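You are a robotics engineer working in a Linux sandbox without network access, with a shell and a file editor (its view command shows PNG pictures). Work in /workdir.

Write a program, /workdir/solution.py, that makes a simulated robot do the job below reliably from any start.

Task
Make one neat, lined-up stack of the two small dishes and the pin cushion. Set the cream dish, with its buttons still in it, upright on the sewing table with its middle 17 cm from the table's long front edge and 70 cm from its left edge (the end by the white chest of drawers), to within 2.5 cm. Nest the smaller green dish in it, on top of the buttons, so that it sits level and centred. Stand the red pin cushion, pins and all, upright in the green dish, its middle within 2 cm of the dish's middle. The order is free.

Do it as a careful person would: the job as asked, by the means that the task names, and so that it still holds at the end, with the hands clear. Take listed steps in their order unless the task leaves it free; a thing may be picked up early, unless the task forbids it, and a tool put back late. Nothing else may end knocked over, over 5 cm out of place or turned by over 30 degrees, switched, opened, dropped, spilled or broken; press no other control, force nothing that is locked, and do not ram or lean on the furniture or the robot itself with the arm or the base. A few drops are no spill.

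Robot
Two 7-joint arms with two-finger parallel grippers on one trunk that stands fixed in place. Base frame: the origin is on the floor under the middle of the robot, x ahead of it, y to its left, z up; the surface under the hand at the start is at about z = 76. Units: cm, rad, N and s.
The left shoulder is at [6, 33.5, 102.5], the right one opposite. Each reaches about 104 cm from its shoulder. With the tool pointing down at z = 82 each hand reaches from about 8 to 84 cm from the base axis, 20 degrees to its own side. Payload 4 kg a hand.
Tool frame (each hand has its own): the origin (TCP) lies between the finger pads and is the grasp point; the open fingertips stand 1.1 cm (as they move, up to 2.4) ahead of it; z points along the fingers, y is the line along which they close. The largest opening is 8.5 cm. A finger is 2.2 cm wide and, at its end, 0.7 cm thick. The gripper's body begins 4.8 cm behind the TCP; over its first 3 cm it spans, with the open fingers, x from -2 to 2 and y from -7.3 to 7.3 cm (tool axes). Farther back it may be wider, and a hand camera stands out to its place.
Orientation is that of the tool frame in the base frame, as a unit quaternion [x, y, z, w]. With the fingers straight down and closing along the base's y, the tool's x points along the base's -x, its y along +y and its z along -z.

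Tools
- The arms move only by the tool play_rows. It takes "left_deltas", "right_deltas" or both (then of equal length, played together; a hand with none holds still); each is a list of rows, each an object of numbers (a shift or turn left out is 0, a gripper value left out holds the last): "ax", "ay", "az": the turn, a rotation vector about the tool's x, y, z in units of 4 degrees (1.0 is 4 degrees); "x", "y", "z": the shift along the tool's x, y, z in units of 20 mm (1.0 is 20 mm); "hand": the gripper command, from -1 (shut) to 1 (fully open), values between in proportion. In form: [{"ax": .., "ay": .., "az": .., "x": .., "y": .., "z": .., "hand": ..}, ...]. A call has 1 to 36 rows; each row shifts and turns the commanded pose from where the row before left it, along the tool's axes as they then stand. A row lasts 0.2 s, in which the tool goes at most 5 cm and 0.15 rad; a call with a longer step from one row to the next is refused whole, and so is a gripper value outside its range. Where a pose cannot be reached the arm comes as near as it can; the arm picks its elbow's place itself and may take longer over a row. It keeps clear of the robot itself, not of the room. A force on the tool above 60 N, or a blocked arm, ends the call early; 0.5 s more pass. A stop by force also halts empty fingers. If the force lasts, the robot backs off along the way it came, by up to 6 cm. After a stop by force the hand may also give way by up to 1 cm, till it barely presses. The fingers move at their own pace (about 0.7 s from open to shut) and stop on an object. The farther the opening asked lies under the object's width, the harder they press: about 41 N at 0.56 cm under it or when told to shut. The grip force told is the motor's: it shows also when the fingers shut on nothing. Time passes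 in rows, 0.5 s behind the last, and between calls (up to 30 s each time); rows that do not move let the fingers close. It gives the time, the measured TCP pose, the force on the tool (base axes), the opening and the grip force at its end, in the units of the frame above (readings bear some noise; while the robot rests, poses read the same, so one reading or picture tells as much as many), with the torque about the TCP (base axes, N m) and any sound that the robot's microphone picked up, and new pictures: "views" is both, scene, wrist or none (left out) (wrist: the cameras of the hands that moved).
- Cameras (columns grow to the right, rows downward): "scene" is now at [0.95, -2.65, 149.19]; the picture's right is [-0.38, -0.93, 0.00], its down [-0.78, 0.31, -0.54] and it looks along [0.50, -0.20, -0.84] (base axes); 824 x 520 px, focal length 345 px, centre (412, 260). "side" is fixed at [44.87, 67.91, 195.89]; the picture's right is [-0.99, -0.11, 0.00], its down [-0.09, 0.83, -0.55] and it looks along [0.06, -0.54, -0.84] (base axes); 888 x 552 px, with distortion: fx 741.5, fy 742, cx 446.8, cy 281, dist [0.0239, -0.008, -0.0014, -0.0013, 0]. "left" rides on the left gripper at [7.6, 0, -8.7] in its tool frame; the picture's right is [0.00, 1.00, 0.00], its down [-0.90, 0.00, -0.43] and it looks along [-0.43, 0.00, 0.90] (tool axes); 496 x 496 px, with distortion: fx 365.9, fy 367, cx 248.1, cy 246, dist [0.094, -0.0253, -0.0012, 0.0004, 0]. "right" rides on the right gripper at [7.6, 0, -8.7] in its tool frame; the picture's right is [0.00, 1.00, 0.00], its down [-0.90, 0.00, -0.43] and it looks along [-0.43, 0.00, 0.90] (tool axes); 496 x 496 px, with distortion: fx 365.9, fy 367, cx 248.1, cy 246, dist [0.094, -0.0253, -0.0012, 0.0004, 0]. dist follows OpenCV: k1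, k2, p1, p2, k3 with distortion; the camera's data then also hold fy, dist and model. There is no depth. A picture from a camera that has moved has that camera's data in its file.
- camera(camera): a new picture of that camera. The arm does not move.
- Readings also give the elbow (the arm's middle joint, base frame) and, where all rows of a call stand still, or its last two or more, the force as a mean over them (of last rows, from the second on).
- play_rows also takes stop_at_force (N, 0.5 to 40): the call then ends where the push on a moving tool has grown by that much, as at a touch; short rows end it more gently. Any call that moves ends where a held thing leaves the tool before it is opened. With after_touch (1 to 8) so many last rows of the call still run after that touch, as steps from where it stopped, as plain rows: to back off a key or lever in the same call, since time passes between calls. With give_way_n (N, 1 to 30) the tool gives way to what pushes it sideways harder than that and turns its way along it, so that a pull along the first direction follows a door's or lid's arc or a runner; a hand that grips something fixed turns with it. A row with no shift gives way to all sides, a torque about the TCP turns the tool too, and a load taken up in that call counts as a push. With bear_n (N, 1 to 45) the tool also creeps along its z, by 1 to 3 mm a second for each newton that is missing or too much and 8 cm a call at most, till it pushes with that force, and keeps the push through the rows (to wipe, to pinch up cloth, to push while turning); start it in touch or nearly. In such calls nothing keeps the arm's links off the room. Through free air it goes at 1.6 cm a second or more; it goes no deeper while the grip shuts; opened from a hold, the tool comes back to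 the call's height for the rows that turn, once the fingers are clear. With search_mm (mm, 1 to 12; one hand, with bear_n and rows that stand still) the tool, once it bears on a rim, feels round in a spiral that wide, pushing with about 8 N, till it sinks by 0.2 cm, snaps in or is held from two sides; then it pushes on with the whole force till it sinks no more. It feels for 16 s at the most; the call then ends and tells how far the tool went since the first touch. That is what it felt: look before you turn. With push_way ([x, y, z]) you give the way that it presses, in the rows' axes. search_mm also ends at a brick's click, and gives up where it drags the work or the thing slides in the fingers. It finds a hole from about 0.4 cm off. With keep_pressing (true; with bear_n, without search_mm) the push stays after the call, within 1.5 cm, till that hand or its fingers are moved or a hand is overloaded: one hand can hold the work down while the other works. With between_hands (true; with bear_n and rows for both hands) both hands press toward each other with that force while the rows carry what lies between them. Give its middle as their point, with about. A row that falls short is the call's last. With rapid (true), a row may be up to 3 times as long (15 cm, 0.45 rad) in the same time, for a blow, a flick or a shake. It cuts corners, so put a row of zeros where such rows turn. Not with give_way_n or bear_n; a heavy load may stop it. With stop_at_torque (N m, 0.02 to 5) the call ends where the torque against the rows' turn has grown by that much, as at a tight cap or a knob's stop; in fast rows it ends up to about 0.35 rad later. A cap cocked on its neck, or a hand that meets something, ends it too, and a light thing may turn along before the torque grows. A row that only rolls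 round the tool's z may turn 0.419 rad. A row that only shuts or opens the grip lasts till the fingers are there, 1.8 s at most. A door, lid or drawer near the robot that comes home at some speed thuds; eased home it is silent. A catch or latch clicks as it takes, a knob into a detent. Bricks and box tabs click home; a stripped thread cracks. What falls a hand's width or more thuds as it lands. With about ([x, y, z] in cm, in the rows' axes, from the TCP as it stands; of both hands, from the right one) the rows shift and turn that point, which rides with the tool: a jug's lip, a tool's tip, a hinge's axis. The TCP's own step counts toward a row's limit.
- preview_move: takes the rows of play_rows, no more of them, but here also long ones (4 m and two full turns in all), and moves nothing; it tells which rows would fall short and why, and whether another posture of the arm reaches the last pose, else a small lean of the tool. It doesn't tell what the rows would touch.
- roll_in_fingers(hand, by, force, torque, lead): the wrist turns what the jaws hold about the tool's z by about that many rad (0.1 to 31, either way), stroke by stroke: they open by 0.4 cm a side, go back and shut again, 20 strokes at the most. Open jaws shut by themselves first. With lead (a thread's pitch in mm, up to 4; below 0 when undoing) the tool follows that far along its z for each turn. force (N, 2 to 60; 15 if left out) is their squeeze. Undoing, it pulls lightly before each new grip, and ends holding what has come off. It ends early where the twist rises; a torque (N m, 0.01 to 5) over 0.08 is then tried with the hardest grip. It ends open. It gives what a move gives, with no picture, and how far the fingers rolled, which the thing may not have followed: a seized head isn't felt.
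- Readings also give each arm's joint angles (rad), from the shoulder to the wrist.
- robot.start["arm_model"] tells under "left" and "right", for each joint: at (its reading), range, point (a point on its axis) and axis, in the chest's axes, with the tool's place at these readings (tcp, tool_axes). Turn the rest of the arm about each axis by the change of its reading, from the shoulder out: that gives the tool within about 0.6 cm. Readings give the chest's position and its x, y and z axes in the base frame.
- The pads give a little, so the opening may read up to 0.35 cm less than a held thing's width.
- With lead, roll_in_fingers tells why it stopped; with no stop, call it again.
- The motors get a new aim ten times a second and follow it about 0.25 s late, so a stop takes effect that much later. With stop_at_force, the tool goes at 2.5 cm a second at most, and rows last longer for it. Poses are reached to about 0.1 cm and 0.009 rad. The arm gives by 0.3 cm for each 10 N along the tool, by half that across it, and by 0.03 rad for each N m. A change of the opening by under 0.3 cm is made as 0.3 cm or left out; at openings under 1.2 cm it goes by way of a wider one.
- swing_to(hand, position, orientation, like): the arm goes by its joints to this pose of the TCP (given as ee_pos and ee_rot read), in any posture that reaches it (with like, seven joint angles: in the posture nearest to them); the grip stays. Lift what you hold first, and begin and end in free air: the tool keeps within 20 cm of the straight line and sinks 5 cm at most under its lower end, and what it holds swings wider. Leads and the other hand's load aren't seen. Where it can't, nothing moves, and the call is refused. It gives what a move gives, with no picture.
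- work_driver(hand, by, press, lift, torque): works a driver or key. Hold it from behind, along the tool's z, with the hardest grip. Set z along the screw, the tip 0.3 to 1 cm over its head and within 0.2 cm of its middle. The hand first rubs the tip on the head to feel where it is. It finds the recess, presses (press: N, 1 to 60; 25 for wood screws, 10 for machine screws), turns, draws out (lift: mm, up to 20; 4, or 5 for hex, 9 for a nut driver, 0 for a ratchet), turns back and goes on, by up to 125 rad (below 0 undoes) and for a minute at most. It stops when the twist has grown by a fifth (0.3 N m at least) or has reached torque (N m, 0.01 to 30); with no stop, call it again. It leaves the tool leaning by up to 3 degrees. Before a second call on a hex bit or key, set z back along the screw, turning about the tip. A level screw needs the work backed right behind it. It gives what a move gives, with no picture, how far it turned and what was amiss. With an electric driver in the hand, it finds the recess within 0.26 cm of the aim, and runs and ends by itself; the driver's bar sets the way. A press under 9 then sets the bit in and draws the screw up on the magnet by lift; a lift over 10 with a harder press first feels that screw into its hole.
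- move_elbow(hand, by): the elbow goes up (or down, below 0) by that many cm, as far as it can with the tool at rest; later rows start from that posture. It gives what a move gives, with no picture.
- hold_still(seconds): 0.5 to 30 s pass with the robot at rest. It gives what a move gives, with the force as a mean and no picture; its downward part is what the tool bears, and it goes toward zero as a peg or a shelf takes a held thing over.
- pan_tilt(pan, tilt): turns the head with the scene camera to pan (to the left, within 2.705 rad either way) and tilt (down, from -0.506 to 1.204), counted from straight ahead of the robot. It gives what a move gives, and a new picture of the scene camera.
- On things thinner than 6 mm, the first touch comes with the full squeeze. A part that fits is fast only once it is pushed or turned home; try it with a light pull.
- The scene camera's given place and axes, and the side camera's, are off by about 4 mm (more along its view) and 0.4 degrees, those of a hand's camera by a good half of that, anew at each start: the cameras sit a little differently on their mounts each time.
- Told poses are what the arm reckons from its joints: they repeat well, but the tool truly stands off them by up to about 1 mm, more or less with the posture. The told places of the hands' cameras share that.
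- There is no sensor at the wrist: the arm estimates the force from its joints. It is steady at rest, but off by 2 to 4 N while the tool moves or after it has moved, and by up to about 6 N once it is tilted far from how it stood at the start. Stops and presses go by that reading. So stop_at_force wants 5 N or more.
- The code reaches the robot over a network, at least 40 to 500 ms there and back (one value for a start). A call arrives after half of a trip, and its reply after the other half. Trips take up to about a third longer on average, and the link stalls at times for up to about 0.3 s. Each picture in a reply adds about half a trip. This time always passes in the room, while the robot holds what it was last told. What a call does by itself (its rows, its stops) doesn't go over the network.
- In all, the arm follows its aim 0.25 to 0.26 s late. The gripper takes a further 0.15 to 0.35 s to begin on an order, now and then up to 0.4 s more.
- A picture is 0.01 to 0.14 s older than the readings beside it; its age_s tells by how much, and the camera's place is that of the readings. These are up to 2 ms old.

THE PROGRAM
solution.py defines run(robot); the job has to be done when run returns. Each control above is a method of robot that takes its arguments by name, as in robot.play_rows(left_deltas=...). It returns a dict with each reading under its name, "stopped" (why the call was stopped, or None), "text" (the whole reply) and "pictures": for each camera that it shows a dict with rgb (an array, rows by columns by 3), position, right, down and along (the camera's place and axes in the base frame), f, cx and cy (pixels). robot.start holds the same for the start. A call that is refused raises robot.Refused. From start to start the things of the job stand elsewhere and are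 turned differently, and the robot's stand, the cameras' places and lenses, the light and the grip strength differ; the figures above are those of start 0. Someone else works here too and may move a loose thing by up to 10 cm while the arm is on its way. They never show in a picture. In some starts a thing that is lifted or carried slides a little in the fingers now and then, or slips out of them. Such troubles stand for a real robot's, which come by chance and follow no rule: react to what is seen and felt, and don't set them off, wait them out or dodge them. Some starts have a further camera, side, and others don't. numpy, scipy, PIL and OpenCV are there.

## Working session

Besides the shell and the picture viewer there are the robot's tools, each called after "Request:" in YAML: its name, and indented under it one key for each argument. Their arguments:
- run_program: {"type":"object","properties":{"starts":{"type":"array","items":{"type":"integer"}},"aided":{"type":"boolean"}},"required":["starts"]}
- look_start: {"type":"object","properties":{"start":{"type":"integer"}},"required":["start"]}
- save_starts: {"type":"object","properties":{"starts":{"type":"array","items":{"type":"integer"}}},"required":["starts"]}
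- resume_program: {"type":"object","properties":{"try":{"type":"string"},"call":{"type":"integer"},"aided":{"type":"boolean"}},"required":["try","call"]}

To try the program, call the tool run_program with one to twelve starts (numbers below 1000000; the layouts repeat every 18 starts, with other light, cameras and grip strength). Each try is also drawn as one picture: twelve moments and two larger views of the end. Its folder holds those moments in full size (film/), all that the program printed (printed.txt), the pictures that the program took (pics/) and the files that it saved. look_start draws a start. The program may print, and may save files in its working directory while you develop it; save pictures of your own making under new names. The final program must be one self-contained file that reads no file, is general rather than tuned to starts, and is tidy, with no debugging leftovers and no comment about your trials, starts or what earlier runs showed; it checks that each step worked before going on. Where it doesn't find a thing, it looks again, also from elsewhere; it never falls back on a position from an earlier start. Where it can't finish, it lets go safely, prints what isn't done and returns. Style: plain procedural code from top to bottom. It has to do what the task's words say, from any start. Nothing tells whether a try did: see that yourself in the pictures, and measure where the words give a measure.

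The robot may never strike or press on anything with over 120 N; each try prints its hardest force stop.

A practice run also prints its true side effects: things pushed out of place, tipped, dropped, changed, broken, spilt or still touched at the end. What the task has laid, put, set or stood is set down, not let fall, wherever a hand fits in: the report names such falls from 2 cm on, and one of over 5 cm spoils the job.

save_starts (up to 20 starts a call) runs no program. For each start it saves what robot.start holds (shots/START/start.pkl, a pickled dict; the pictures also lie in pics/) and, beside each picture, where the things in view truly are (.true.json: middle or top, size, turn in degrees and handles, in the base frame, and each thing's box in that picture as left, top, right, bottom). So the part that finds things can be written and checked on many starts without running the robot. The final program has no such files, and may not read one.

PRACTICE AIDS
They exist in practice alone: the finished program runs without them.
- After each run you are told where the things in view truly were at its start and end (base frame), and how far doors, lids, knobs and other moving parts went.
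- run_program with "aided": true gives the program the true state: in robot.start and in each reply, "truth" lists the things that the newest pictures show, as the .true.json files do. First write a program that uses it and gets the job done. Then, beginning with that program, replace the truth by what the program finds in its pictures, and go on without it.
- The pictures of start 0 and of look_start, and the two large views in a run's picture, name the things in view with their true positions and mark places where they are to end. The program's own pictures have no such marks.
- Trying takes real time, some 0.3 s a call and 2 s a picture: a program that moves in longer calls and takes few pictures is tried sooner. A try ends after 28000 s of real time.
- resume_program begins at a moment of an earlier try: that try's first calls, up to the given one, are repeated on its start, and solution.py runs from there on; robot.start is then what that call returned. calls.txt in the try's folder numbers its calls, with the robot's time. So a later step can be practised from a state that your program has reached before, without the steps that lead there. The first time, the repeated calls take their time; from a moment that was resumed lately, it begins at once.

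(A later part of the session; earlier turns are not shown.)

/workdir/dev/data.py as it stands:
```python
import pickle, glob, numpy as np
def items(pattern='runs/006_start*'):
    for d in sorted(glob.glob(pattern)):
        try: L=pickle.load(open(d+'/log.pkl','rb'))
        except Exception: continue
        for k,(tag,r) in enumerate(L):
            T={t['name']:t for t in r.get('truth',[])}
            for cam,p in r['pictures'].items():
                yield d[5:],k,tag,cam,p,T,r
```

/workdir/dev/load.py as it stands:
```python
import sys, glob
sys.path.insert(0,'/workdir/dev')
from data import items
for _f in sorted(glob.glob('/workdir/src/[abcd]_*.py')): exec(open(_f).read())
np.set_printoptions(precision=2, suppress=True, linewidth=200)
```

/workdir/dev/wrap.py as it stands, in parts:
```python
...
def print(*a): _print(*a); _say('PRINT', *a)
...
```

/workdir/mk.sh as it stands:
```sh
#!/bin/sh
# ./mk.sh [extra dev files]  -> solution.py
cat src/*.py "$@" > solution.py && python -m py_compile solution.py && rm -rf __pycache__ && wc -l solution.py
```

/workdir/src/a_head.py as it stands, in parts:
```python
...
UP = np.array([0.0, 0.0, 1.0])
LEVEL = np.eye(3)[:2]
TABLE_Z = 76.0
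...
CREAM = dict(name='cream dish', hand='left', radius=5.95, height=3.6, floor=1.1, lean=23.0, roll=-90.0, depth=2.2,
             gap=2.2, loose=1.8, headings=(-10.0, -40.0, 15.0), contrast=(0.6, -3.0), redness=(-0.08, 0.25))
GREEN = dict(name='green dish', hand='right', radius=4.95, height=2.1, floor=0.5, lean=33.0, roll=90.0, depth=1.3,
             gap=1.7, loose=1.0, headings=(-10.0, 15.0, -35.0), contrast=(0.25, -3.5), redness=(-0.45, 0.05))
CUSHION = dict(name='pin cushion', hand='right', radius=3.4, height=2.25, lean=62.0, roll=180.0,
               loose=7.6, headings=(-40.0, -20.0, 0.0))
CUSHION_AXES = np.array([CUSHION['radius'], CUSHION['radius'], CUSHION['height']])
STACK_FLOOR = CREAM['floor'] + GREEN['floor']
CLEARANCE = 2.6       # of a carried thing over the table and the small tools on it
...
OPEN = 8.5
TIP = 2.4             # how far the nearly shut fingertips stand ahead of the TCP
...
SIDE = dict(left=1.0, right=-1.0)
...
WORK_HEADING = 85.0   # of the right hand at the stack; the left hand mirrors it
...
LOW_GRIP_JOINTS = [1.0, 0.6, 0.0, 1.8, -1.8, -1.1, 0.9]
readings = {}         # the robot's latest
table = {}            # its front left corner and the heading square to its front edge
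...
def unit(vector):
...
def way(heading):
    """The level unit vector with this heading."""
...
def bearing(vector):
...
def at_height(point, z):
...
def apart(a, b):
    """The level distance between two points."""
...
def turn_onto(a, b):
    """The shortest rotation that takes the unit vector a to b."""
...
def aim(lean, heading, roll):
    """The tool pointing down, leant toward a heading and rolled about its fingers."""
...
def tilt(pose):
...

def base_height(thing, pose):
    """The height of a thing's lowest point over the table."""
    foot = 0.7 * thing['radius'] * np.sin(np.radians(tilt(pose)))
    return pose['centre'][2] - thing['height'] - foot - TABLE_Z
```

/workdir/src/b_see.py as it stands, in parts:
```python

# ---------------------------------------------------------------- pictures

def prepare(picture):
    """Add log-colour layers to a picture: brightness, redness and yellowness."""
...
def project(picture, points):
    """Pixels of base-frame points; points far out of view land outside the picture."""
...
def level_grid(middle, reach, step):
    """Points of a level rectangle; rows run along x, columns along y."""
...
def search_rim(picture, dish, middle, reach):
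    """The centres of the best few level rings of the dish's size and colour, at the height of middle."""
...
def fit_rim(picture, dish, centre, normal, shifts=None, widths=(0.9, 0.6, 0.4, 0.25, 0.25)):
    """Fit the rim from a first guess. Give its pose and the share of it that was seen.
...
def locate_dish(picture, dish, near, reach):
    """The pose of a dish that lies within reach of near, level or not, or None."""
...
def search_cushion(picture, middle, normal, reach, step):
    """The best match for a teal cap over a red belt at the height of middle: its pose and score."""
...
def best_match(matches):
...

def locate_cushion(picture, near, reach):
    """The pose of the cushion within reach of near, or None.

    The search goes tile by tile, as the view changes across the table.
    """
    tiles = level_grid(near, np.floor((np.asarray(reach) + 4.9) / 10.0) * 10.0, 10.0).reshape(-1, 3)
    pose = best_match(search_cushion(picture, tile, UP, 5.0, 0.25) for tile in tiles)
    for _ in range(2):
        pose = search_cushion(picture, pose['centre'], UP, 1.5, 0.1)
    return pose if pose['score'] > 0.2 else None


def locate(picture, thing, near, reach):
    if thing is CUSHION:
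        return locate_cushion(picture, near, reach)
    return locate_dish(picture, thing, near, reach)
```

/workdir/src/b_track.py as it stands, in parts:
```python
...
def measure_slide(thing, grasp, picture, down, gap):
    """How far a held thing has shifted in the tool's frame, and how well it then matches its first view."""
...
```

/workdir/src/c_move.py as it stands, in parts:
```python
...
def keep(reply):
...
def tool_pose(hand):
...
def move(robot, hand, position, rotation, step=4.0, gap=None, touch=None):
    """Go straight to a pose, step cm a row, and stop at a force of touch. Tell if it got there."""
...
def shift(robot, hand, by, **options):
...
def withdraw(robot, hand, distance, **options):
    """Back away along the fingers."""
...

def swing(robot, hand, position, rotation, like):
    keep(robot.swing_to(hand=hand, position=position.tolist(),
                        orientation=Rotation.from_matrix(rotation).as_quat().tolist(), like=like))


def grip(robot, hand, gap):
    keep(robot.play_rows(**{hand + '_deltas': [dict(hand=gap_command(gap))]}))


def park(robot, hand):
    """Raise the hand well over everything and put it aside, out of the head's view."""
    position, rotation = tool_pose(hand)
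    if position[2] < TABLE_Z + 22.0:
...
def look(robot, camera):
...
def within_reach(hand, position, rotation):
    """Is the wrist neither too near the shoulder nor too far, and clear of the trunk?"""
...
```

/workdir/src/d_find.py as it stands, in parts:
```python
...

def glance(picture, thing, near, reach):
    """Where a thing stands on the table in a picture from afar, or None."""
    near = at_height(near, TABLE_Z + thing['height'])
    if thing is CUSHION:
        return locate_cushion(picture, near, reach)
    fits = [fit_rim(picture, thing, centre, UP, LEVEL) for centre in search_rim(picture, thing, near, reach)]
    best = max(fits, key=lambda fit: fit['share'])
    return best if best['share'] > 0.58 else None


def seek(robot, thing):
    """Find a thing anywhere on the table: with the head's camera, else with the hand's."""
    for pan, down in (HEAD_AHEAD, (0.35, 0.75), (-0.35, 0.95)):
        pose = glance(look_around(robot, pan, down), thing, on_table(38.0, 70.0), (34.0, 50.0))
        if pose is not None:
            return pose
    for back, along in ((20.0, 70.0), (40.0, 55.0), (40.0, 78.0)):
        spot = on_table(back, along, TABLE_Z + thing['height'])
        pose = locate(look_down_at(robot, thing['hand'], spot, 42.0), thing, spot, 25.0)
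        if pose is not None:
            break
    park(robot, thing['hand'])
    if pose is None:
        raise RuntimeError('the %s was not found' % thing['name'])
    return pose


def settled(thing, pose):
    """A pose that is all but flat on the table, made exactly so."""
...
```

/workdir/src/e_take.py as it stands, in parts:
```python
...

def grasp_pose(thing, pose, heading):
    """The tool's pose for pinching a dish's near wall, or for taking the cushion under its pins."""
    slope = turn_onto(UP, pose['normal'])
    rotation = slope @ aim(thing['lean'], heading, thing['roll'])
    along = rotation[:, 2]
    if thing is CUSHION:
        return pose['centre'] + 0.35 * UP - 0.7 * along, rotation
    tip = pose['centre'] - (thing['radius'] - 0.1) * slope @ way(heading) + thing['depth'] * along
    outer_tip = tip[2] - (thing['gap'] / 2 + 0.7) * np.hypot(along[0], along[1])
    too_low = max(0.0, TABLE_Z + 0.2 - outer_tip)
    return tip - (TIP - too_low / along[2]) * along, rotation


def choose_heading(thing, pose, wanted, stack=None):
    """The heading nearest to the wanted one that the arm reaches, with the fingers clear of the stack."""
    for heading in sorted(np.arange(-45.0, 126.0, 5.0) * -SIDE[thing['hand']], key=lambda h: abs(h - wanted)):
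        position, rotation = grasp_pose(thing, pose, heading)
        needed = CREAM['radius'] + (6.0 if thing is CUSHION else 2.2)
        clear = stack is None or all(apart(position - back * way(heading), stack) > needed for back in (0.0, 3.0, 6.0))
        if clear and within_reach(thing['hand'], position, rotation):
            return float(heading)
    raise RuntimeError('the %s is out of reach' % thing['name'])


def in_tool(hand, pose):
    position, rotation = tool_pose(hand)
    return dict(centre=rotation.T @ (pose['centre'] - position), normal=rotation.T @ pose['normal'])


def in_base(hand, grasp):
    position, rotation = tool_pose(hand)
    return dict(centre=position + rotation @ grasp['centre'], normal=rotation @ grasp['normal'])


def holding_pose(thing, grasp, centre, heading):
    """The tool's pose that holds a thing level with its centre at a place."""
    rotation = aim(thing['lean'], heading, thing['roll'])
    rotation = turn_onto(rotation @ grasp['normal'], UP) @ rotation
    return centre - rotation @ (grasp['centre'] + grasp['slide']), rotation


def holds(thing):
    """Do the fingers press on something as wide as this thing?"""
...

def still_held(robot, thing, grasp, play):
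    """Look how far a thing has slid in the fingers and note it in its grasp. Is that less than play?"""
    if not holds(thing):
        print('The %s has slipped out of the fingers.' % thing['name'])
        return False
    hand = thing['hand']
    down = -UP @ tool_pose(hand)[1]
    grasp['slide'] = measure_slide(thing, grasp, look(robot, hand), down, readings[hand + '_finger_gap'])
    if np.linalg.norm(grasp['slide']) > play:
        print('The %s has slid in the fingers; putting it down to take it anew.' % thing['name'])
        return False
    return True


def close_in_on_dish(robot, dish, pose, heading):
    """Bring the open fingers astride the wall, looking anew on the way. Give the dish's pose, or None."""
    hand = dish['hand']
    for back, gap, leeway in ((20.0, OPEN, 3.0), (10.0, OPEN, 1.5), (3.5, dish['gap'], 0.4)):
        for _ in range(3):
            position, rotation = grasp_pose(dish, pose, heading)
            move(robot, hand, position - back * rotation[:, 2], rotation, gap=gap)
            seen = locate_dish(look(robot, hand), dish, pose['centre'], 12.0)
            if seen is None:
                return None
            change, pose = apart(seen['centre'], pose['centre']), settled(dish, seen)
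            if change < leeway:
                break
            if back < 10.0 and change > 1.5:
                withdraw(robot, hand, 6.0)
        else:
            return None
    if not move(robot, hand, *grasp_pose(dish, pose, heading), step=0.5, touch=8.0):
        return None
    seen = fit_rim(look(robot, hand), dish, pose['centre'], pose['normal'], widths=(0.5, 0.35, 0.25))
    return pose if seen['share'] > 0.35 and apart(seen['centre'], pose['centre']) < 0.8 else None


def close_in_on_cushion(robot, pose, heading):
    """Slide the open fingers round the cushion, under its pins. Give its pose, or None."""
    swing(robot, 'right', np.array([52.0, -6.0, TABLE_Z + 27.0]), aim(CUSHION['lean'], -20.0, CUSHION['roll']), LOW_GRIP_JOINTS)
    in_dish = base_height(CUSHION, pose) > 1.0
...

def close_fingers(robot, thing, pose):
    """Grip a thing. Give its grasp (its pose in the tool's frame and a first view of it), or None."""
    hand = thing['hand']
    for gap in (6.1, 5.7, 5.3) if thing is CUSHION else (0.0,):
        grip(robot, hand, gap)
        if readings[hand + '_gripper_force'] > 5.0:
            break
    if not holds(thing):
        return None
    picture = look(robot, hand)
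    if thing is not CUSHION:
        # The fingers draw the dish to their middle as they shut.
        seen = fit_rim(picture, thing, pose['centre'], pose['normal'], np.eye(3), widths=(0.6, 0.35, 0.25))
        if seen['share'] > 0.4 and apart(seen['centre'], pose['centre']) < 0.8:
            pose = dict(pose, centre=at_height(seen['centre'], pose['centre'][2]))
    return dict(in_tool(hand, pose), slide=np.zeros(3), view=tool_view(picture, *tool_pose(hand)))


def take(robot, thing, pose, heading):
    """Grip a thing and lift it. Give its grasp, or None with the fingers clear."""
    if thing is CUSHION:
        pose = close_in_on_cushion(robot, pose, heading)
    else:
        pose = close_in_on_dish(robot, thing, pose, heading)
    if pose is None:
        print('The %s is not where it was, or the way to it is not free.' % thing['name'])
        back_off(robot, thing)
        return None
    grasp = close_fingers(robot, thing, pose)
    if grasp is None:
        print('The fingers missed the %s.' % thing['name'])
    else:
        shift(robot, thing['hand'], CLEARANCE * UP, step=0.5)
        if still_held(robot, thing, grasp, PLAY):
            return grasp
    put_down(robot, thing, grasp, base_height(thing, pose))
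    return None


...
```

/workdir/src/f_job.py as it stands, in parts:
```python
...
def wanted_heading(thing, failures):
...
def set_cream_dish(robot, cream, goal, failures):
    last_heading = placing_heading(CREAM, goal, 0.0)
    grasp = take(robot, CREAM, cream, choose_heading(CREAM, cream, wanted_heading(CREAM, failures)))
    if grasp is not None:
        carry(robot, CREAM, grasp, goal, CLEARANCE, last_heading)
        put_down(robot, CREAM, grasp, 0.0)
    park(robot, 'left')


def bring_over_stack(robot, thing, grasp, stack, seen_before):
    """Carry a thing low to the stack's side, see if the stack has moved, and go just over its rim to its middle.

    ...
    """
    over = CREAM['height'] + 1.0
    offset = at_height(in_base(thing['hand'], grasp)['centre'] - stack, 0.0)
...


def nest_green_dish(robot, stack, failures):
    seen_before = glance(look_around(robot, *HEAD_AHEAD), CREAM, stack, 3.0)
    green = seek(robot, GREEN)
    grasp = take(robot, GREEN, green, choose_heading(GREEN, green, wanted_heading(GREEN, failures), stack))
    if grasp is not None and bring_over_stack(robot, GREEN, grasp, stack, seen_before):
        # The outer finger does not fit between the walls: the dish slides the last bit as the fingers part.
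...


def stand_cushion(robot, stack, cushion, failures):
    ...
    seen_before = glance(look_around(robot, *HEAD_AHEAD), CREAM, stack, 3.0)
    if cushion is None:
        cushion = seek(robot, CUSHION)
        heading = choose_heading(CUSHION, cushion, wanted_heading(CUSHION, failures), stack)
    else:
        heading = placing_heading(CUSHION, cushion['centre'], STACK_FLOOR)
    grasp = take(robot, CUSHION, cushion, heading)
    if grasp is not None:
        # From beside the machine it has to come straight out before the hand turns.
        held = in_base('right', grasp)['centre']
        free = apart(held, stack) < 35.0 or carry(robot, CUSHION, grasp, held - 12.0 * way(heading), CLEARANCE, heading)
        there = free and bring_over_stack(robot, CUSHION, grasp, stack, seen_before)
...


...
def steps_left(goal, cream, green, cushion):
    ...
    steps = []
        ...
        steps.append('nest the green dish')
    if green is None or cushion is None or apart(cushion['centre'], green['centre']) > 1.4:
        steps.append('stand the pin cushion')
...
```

```bash
cd /workdir; python - <<'E'
def sub(f,a,b):
    s=open(f).read(); assert s.count(a)==1,(f,a,s.count(a)); open(f,'w').write(s.replace(a,b))
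def between(f,a,b,new):
    s=open(f).read(); i=s.index(a); j=s.index(b,i); open(f,'w').write(s[:i]+new+s[j:])

between('src/a_head.py','def base_height','\n\n# ------','''def base_height(thing, pose):
    """The height of a thing's lowest point over the table."""
    slope = np.radians(tilt(pose))
    if thing is CUSHION:
        below = np.hypot(thing['height'] * np.cos(slope), thing['radius'] * np.sin(slope))
    else:
        below = thing['height'] + 0.7 * thing['radius'] * np.sin(slope)
    return pose['centre'][2] - below - TABLE_Z
''')
sub('src/a_head.py',"STACK_FLOOR = ","TIPPED, TIPPED_RISE = 36.0, 0.45  # the tilt of a cushion that rests on its pins, and how much that lifts its middle\nSTACK_FLOOR = ")

between('src/b_see.py','def locate_cushion','def locate(picture','''def locate_cushion(picture, near, reach):
    """The pose of the cushion, upright or tipped, or None. Upright, its middle would be within reach of near.

    The search goes tile by tile, as the view changes across the table.
    """
    tiles = level_grid(near, np.floor((np.asarray(reach) + 4.9) / 10.0) * 10.0, 10.0).reshape(-1, 3)
    upright = best_match(search_cushion(picture, tile, UP, 5.0, 0.25) for tile in tiles)
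    normals = [unit(UP + np.tan(np.radians(TIPPED)) * way(heading)) for heading in range(0, 360, 20)]
    tipped = best_match(search_cushion(picture, upright['centre'] + TIPPED_RISE * UP, normal, 3.0, 0.25)
                        for normal in normals)
    upright, tipped = (search_cushion(picture, pose['centre'], pose['normal'], 1.5, 0.1) for pose in (upright, tipped))
    pose = tipped if tipped['score'] > upright['score'] + 0.05 else upright
    return pose if pose['score'] > 0.2 else None


''')
E
cat > dev/t_cush3.py <<'E'
exec(open('/workdir/dev/load.py').read())
import time
R={}
for run,k,tag,cam,p,T,r in items(sys.argv[1]):
    if 'pin cushion' not in T or cam in('left','side'): continue
    t=T['pin cushion']; c=np.array(t['centre'])
    if 'still_held' in tag or 'close_fingers' in tag or 'bring_over' in tag: continue
    P=prepare(p); px=project(P,c); h,w=p['rgb'].shape[:2]
    inview=20<px[0]<w-20 and 20<px[1]<h-20
    if cam=='scene':
        if 'seek' not in tag or not inview or c[2]>79: continue
        near=np.array([64.,0,78.25]); reach=(34.,50.); kind='scene'
    elif 'survey' in tag:
        if 'button dish' not in T: continue
        near=at_height(T['button dish']['centre'],79.85); reach=0.; kind='survey' if apart(c,near)<4 else 'survey-false'
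    elif 'cushion' in tag: near=at_height(c,78.25)+[1,-1,0]; reach=12.; kind='near'
    else: continue
    t0=time.time(); q=locate_cushion(P,near,reach); dt=time.time()-t0
    if q is None:
        R.setdefault(kind+' none',[]).append((0,0,dt)); continue
    e=apart(q['centre'],c); R.setdefault(kind,[]).append((e,q['score'],dt))
    if (kind!='scene' and (tilt(q)>1 or t['tilt']>8)) or e>(3 if kind=='scene' else .8): print(run,k-1,kind,'true tilt',t['tilt'],'seen %.0f dir %.0f err %.1f score %.2f'%(tilt(q),bearing(q['normal']),e,q['score']))
for k,v in R.items(): v=np.array(v); print(k,len(v),'err',np.percentile(v[:,0],[50,90,100]),'score',np.percentile(v[:,1],[0,50,100]),'t',v[:,2].mean().round(2))
E
python dev/t_cush3.py 'runs/0[01][7-901]_start*' | cut -c1-150 | tail -40
```

```text
009_start11 63 survey true tilt 0 seen 0 dir 0 err 0.8 score 0.46
010_start12 49 near true tilt 0 seen 0 dir 0 err 0.9 score 0.39
010_start12 50 near true tilt 0 seen 0 dir 0 err 0.9 score 0.37
010_start8 70 survey true tilt 0 seen 0 dir 0 err 0.8 score 0.29
scene 102 err [1.07 2.09 2.18] score [0.21 0.41 0.5 ] t 0.25
survey-false none 60 err [0. 0. 0.] score [0. 0. 0.] t 0.02
near 96 err [0.35 0.52 0.88] score [0.29 0.47 0.56] t 0.04
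survey 12 err [0.39 0.79 0.85] score [0.29 0.41 0.46] t 0.02
scene none 5 err [0. 0. 0.] score [0. 0. 0.] t 0.25Traceback (most recent call last):
  File "<stdin>", line 6, in <module>
  File "<stdin>", line 4, in between
ValueError: substring not found
```

```bash
cd /workdir; cat > dev/ed.py <<'E'
def sub(f,a,b):
    s=open(f).read(); assert s.count(a)==1,(f,a,s.count(a)); open(f,'w').write(s.replace(a,b))
def between(f,a,b,new):
    s=open(f).read(); i=s.index(a); j=s.index(b,i+1) if b else len(s); open(f,'w').write(s[:i]+new+s[j:])
E
python - <<'E'
exec(open('dev/ed.py').read())
between('src/a_head.py','def base_height',None,'''def base_height(thing, pose):
    """The height of a thing's lowest point over the table."""
    slope = np.radians(tilt(pose))
    if thing is CUSHION:
        below = np.hypot(thing['height'] * np.cos(slope), thing['radius'] * np.sin(slope))
    else:
        below = thing['height'] + 0.7 * thing['radius'] * np.sin(slope)
    return pose['centre'][2] - below - TABLE_Z
''')
sub('src/a_head.py',"STACK_FLOOR = ","TIPPED, TIPPED_RISE = 36.0, 0.45  # the tilt of a cushion that rests on its pins, and how much that lifts its middle\nSTACK_FLOOR = ")

between('src/b_see.py','def locate_cushion','def locate(picture','''def locate_cushion(picture, near, reach):
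    """The pose of the cushion, upright or tipped, or None. Upright, its middle would be within reach of near.

    The search goes tile by tile, as the view changes across the table.
    """
    tiles = level_grid(near, np.floor((np.asarray(reach) + 4.9) / 10.0) * 10.0, 10.0).reshape(-1, 3)
    upright = best_match(search_cushion(picture, tile, UP, 5.0, 0.25) for tile in tiles)
    normals = [unit(UP + np.tan(np.radians(TIPPED)) * way(heading)) for heading in range(0, 360, 20)]
    tipped = best_match(search_cushion(picture, upright['centre'] + TIPPED_RISE * UP, normal, 3.0, 0.25)
                        for normal in normals)
    upright, tipped = (search_cushion(picture, pose['centre'], pose['normal'], 1.5, 0.1) for pose in (upright, tipped))
    pose = tipped if tipped['score'] > upright['score'] + 0.05 else upright
    return pose if pose['score'] > 0.2 else None


''')
E
python dev/t_cush3.py 'runs/0[01][7-901]_start*' | cut -c1-150 | tail -40
```

```text
009_start10 66 near true tilt 0 seen 36 dir -40 err 0.3 score 0.39
009_start10 67 near true tilt 0 seen 36 dir -40 err 0.3 score 0.38
009_start10 68 near true tilt 0 seen 36 dir -40 err 0.2 score 0.37
009_start11 63 survey true tilt 0 seen 0 dir 0 err 0.8 score 0.46
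009_start13 64 near true tilt 0 seen 36 dir -40 err 0.5 score 0.38
009_start13 65 near true tilt 0 seen 36 dir -40 err 0.6 score 0.38
009_start13 66 near true tilt 0 seen 36 dir -40 err 0.4 score 0.37
010_start12 49 near true tilt 0 seen 0 dir 0 err 0.9 score 0.39
010_start12 50 near true tilt 0 seen 0 dir 0 err 0.9 score 0.37
010_start15 47 near true tilt 0 seen 36 dir -40 err 0.7 score 0.38
010_start15 48 near true tilt 0 seen 36 dir -40 err 0.7 score 0.38
010_start15 49 near true tilt 0 seen 36 dir -40 err 0.6 score 0.37
010_start17 47 near true tilt 0 seen 36 dir -40 err 0.4 score 0.39
010_start17 48 near true tilt 0 seen 36 dir -40 err 0.4 score 0.38
010_start8 70 survey true tilt 0 seen 0 dir 0 err 0.8 score 0.29
scene 107 err [1.08 2.57 2.86] score [0.3  0.44 0.57] t 0.32
survey-false none 60 err [0. 0. 0.] score [0. 0. 0.] t 0.07
near 96 err [0.35 0.55 0.88] score [0.3  0.47 0.56] t 0.1
survey 12 err [0.39 0.79 0.85] score [0.29 0.41 0.46] t 0.07
```

```bash
cd /workdir; grep -A1 -E "pic#4[5-9] " runs/010_start15/trace.txt | cut -c1-200; python dev/sp.py v/a.png 4 380 010_start15 46 47 48 49 009_start10 65 66 009_start13 64 010_start17 47
```

```text
106 pic#45 right T:button dish [48.5, -0.2, 77.8] t0 T:pin dish [48.4, -0.1, 78.2] t0 T:pin cushion [91.4, -23.5, 78.3] t0
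      locate_cushion -> {centre=[91.07 -23.63 78.25] normal=[0.00 0.00 1.00] score=0.45}
--
108 pic#46 right T:button dish [48.5, -0.2, 77.8] t0 T:pin dish [48.4, -0.1, 78.2] t0 T:pin cushion [91.4, -23.8, 78.3] t0
      close_fingers -> {centre=[-0.42 0.05 0.95] normal=[0.89 -0.00 -0.46]}
--
110 pic#47 right T:button dish [48.5, -0.2, 77.8] t0 T:pin dish [48.4, -0.1, 78.2] t0 T:pin cushion [91.4, -23.9, 80.7] t0
      follow_slide -> {centre=[-0.42 0.05 0.95] normal=[0.89 -0.00 -0.46]}
--
112 pic#48 right T:button dish [48.5, -0.2, 77.8] t0 T:pin dish [48.4, -0.1, 78.2] t0 T:pin cushion [86.5, -20.4, 80.9] t0
      follow_slide -> {centre=[-0.42 0.05 0.95] normal=[0.89 -0.00 -0.46]}
--
114 pic#49 right T:button dish [48.5, -0.2, 77.8] t0 T:pin dish [48.4, -0.1, 78.2] t0 T:pin cushion [81.5, -17.1, 80.9] t0
      follow_slide -> {centre=[-0.42 0.05 0.95] normal=[0.89 -0.00 -0.46]}
```

View /workdir/v/a.png

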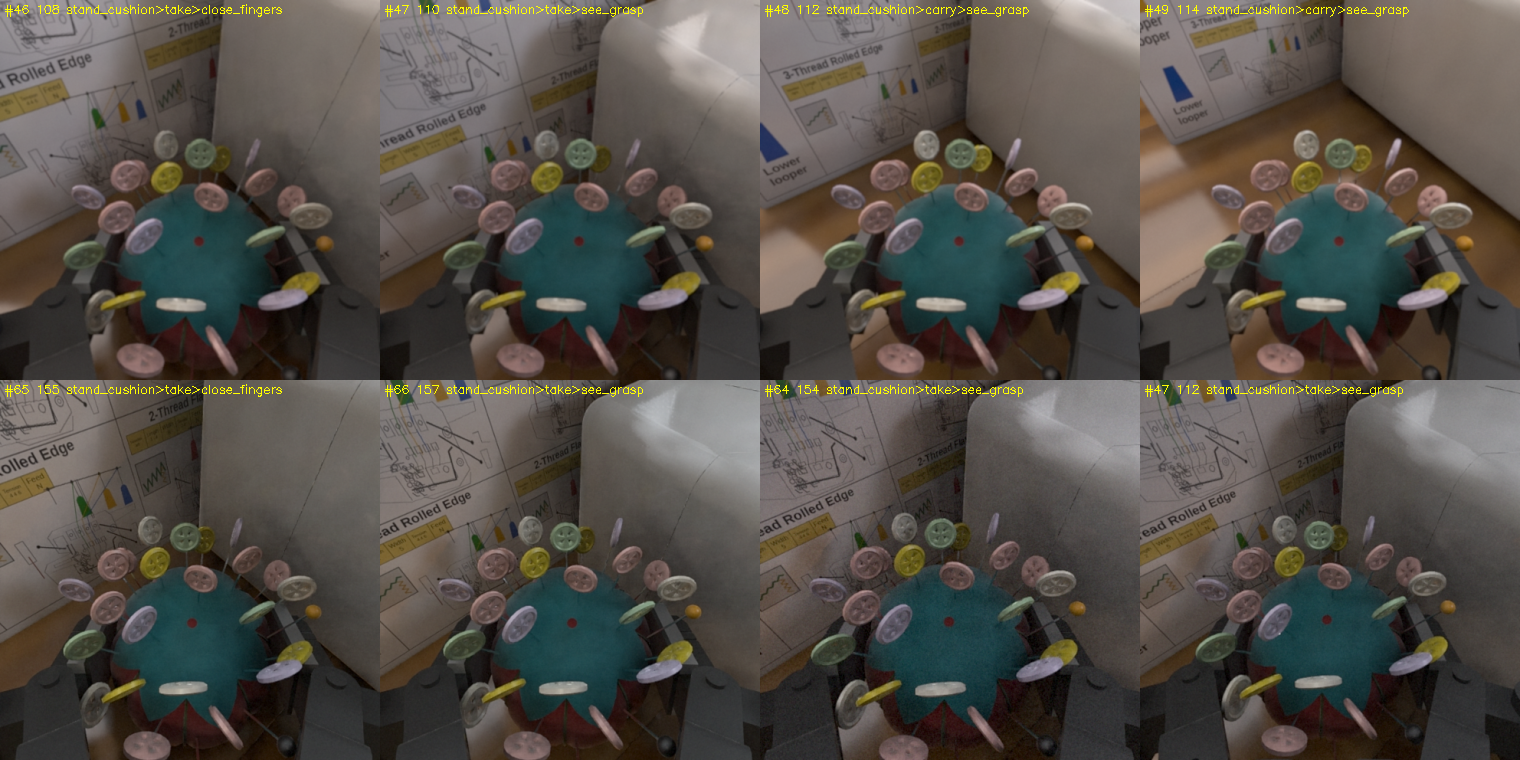

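```bash
cd /workdir; python - <<'E'
exec(open('dev/ed.py').read())
# swing retry
between('src/c_move.py','def swing','def grip','''def swing(robot, hand, position, rotation, like):
    """Go to a pose by the joints. The planner may miss a way that exists, so it is asked again."""
    pose = dict(position=position.tolist(), orientation=Rotation.from_matrix(rotation).as_quat().tolist())
    for tries_left in (2, 1, 0):
        try:
            return keep(robot.swing_to(hand=hand, like=like, **pose))
        except robot.Refused:
            if not tries_left:
                raise


''')
between('src/d_find.py','def glance','def seek','''def glance(picture, thing, near, reach):
    """Where a thing stands on the table in a picture from afar, or None. Its tilt does not show from there."""
    near = at_height(near, TABLE_Z + thing['height'])
    if thing is CUSHION:
        pose = locate_cushion(picture, near, reach)
        return pose and dict(centre=at_height(pose['centre'], near[2]), normal=UP)
    fits = [fit_rim(picture, thing, centre, UP, LEVEL) for centre in search_rim(picture, thing, near, reach)]
    best = max(fits, key=lambda fit: fit['share'])
    return best if best['share'] > 0.6 else None


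''')
between('src/e_take.py','def grasp_pose','def in_tool','''def grasp_pose(thing, pose, heading):
    """The tool's pose for pinching a dish's near wall, or for taking the cushion under its pins."""
    slope = turn_onto(UP, pose['normal'])
    rotation = slope @ aim(thing['lean'], heading, thing['roll'])
    along = rotation[:, 2]
    if thing is CUSHION:
        return pose['centre'] + 0.35 * pose['normal'] - 0.7 * along, rotation
    tip = pose['centre'] - (thing['radius'] - 0.1) * slope @ way(heading) + thing['depth'] * along
    outer_tip = tip[2] - (thing['gap'] / 2 + 0.7) * np.hypot(along[0], along[1])
    too_low = max(0.0, TABLE_Z + 0.2 - outer_tip)
    return tip - (TIP - too_low / along[2]) * along, rotation


def entry_direction(thing, pose, heading):
    """How the fingers come in: along themselves, but round a cushion on the table in the plane of its belt."""
    if thing is CUSHION and base_height(thing, pose) < 1.0:
        return turn_onto(UP, pose['normal']) @ way(heading)
    return grasp_pose(thing, pose, heading)[1][:, 2]


def clear_of_stack(thing, pose, heading, stack):
    """Do the fingers and their links pass the stack on their way in?"""
    position, rotation = grasp_pose(thing, pose, heading)
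    outline = np.array([[x, side * min(thing['gap'] / 2 + 1.4 - 0.4 * z, 7.3), z]
                        for x in (-1.3, 1.3) for side in (-1, 0, 1) for z in range(-8, 3)])
    entry = entry_direction(thing, pose, heading)
    points = np.vstack([position + outline @ rotation.T - back * entry for back in (0.0, 3.0, 6.0)])
    low = points[points[:, 2] < TABLE_Z + CREAM['height'] + 0.4]
    return all(apart(point, stack) > CREAM['radius'] + 0.4 for point in low)


def choose_heading(thing, pose, wanted, stack=None):
    """The heading nearest to the wanted one that the arm reaches, with the fingers clear of the stack.

    A tipped cushion is taken from its raised side.
    """
    headings = np.arange(-45.0, 126.0, 5.0) * -SIDE[thing['hand']]
    if thing is CUSHION and tilt(pose) > TIPPED / 2:
        wanted = bearing(pose['normal'])
        headings = headings[np.abs(headings - wanted) < 36.0]
    for heading in sorted(headings.tolist(), key=lambda heading: abs(heading - wanted)):
        if (within_reach(thing['hand'], *grasp_pose(thing, pose, heading))
                and (stack is None or clear_of_stack(thing, pose, heading, stack))):
            return heading
    raise RuntimeError('the %s is out of reach' % thing['name'])


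''')
between('src/e_take.py','def still_held','def close_fingers','''def still_held(robot, thing, grasp, play):
    """Look how far a thing has slid in the fingers and note it in its grasp. Is that less than play?"""
    if not holds(thing):
        print('The %s has slipped out of the fingers.' % thing['name'])
        return False
    hand = thing['hand']
    down = -UP @ tool_pose(hand)[1]
    slide, likeness = measure_slide(thing, grasp, look(robot, hand), down, readings[hand + '_finger_gap'])
    if likeness < 0.35 or np.linalg.norm(slide) > play:
        print('The %s has slid in the fingers; putting it down to take it anew.' % thing['name'])
        return False
    grasp['slide'] = slide
    return True


def close_in_on_dish(robot, dish, pose, wanted, stack):
    """Bring the open fingers astride the wall, looking anew on the way. Give the dish's pose, or None."""
    hand = dish['hand']
    for back, gap, leeway in ((20.0, OPEN, 3.0), (10.0, OPEN, 1.5), (3.5, dish['gap'], 0.4)):
        for _ in range(3):
            heading = wanted = choose_heading(dish, pose, wanted, stack)
            position, rotation = grasp_pose(dish, pose, heading)
            move(robot, hand, position - back * rotation[:, 2], rotation, gap=gap)
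            seen = locate_dish(look(robot, hand), dish, pose['centre'], 12.0)
            if seen is None:
                return None
            change, pose = apart(seen['centre'], pose['centre']), settled(dish, seen)
            if change < leeway:
                break
            if back < 10.0 and change > 1.5:
                withdraw(robot, hand, 6.0)
        else:
            return None
    if not move(robot, hand, *grasp_pose(dish, pose, heading), step=0.5, touch=8.0):
        return None
    seen = fit_rim(look(robot, hand), dish, pose['centre'], pose['normal'], widths=(0.5, 0.35, 0.25))
    return pose if seen['share'] > 0.35 and apart(seen['centre'], pose['centre']) < 0.8 else None


def close_in_on_cushion(robot, pose, wanted, stack):
    """Slide the open fingers round the cushion, under its pins. Give its pose, or None."""
    ready = np.array([52.0, -6.0, TABLE_Z + 27.0])
    swing(robot, 'right', ready, aim(CUSHION['lean'], -20.0, CUSHION['roll']), LOW_GRIP_JOINTS)
    base = base_height(CUSHION, pose)
    level = TABLE_Z + base + CUSHION['height']
    for back, up, leeway in ((16.0, 14.0, 3.0), (13.0, 7.0, 1.5), (8.0, 1.0, 0.5)):
        for _ in range(3):
            heading = wanted = choose_heading(CUSHION, pose, wanted, stack)
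            position, rotation = grasp_pose(CUSHION, pose, heading)
            entry = entry_direction(CUSHION, pose, heading)
            move(robot, 'right', position - back * entry + up * UP, rotation, gap=OPEN)
            seen = locate_cushion(look(robot, 'right'), at_height(pose['centre'], level), 12.0)
            if seen is None:
                return None
            change = apart(seen['centre'], pose['centre']) + (3.0 if abs(tilt(seen) - tilt(pose)) > 1.0 else 0.0)
            pose = seen
            if change < leeway:
                break
            if change > 2.0:
                shift(robot, 'right', (14.0 - up) * UP)
        else:
            return None
    position, rotation = grasp_pose(CUSHION, pose, heading)
    if not (move(robot, 'right', position - 6.0 * entry, rotation, gap=CUSHION['loose'] if base > 1.0 else OPEN)
            and move(robot, 'right', position, rotation, step=0.5, touch=8.0)):
        return None
    seen = search_cushion(look(robot, 'right'), pose['centre'], pose['normal'], 3.0, 0.1)
    return pose if seen['score'] > 0.2 and apart(seen['centre'], pose['centre']) < 1.2 else None


''')
sub('src/e_take.py','''def take(robot, thing, pose, heading):
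    """Grip a thing and lift it. Give its grasp, or None with the fingers clear."""
    if thing is CUSHION:
        pose = close_in_on_cushion(robot, pose, heading)
    else:
        pose = close_in_on_dish(robot, thing, pose, heading)
''','''def take(robot, thing, pose, heading, stack=None):
    """Grip a thing at about this heading and lift it. Give its grasp, or None with the fingers clear."""
    if thing is CUSHION:
        pose = close_in_on_cushion(robot, pose, heading, stack)
    else:
        pose = close_in_on_dish(robot, thing, pose, heading, stack)
''')
sub('src/a_head.py',"loose=7.6,","gap=8.5, loose=7.6,")
sub('src/f_job.py',"take(robot, CREAM, cream, choose_heading(CREAM, cream, wanted_heading(CREAM, failures)))","take(robot, CREAM, cream, wanted_heading(CREAM, failures))")
sub('src/f_job.py',"""    green = seek(robot, GREEN)
    grasp = take(robot, GREEN, green, choose_heading(GREEN, green, wanted_heading(GREEN, failures), stack))
""","""    grasp = take(robot, GREEN, seek(robot, GREEN), wanted_heading(GREEN, failures), stack)
""")
between('src/f_job.py',"    if cushion is None:\n        cushion = seek","        free = apart","""    if cushion is None:
        grasp = take(robot, CUSHION, seek(robot, CUSHION), wanted_heading(CUSHION, failures), stack)
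    else:
        grasp = take(robot, CUSHION, cushion, WORK_HEADING)
    if grasp is not None:
        # From beside the machine it has to come straight out before the hand turns.
        held, heading = in_base('right', grasp)['centre'], bearing(tool_pose('right')[1][:, 2])
""")
sub('src/f_job.py',"    if green is None or cushion is None or apart(cushion['centre'], green['centre']) > 1.4:","    if green is None or cushion is None or apart(cushion['centre'], green['centre']) > 1.4 or tilt(cushion) > 4.0:")
sub('src/f_job.py',"over = CREAM['height'] + 1.0","over = CREAM['height'] + 1.2")
E
grep -n "slide" src/*.py | head -20
```

```text
src/a_head.py:32:PLAY = 0.7            # how far a thing may slide in the fingers before it is taken anew
src/b_track.py:38:def measure_slide(thing, grasp, picture, down, gap):
src/b_track.py:56:    # It slides down between the pads; the cushion may roll there, and a dish may droop.
src/b_track.py:62:    change = max((np.r_[slide * slope, turn] for slide in np.arange(-0.2, 2.5, 0.1) for turn in turns), key=match)
src/e_take.py:66:    return centre - rotation @ (grasp['centre'] + grasp['slide']), rotation
src/e_take.py:83:    slide, likeness = measure_slide(thing, grasp, look(robot, hand), down, readings[hand + '_finger_gap'])
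src/e_take.py:84:    if likeness < 0.35 or np.linalg.norm(slide) > play:
src/e_take.py:87:    grasp['slide'] = slide
src/e_take.py:161:    return dict(in_tool(hand, pose), slide=np.zeros(3), view=tool_view(picture, *tool_pose(hand)))
src/e_take.py:188:    A slide of less than play is made up for on the next leg.
src/f_job.py:27:    Tell if it got there. Over the rim there is nowhere to put it down, so every slide is made up for.
src/f_job.py:47:        # The outer finger does not fit between the walls: the dish slides the last bit as the fingers part.
```

```bash
cd /workdir; python dev/mkfault.py "{0:[('drop','cushion',25)],5:[('drop','cushion',3)],6:[('drop','green',3)],2:[('off','cushion',[1.8,0,0])],4:[('drop','cushion',38)]}" && ./mk.sh dev/wrap.py dev/fault.py; cat dev/dig.py
```

```text
1074 solution.py
"""dig.py RUNGLOB : one-paragraph digest per trace"""
import sys,glob,re
for d in sorted(glob.glob('/workdir/runs/'+sys.argv[1])):
    try: L=open(d+'/trace.txt').read().split('\n')
    except Exception: continue
    out=[];n=0;who=''
    for l in L:
        m=re.match(r'(\d+) (\S+) (\S+)',l)
        if m:
            n=int(m[1])
            if not m[2].startswith('pic'): who=m[3].replace('set_cream_dish','C').replace('nest_green_dish','G').replace('stand_cushion','P').replace('close_in_on_','').replace('bring_over_stack','bos')
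        if 'best_offset' in l: out.append('e'+l.split(',')[1].strip(' )'))
        elif 'find_goal ->' in l: out.append('goal'+l.split('->')[1].replace(' 76.00',''))
        elif l.startswith('PRINT') and 'Done' not in l: out.append('%d"%s"'%(n,l[10:50]))
        elif 'stopped' in l or 'ended' in l: out.append('%d STOP(%s%s)'%(n,who,' slip' if 'left the' in l else ''))
        elif 'NOT ARRIVED' in l and not (out and out[-1].startswith('%d STOP'%n)): out.append('%d NA(%s)'%(n,who))
        elif 'REFUSED' in l or 'Traceback' in l: out.append(l[:150])
        elif 'steps_left' in l: out.append('%d>%s'%(n,l.split('-> (')[1].split(',')[0][:9]))
        elif re.search(r'(seek|locate_dish) -> None',l) and 'survey' not in who: out.append('%d none'%n)
    print(d.split('/')[-1],' '.join(out))
```

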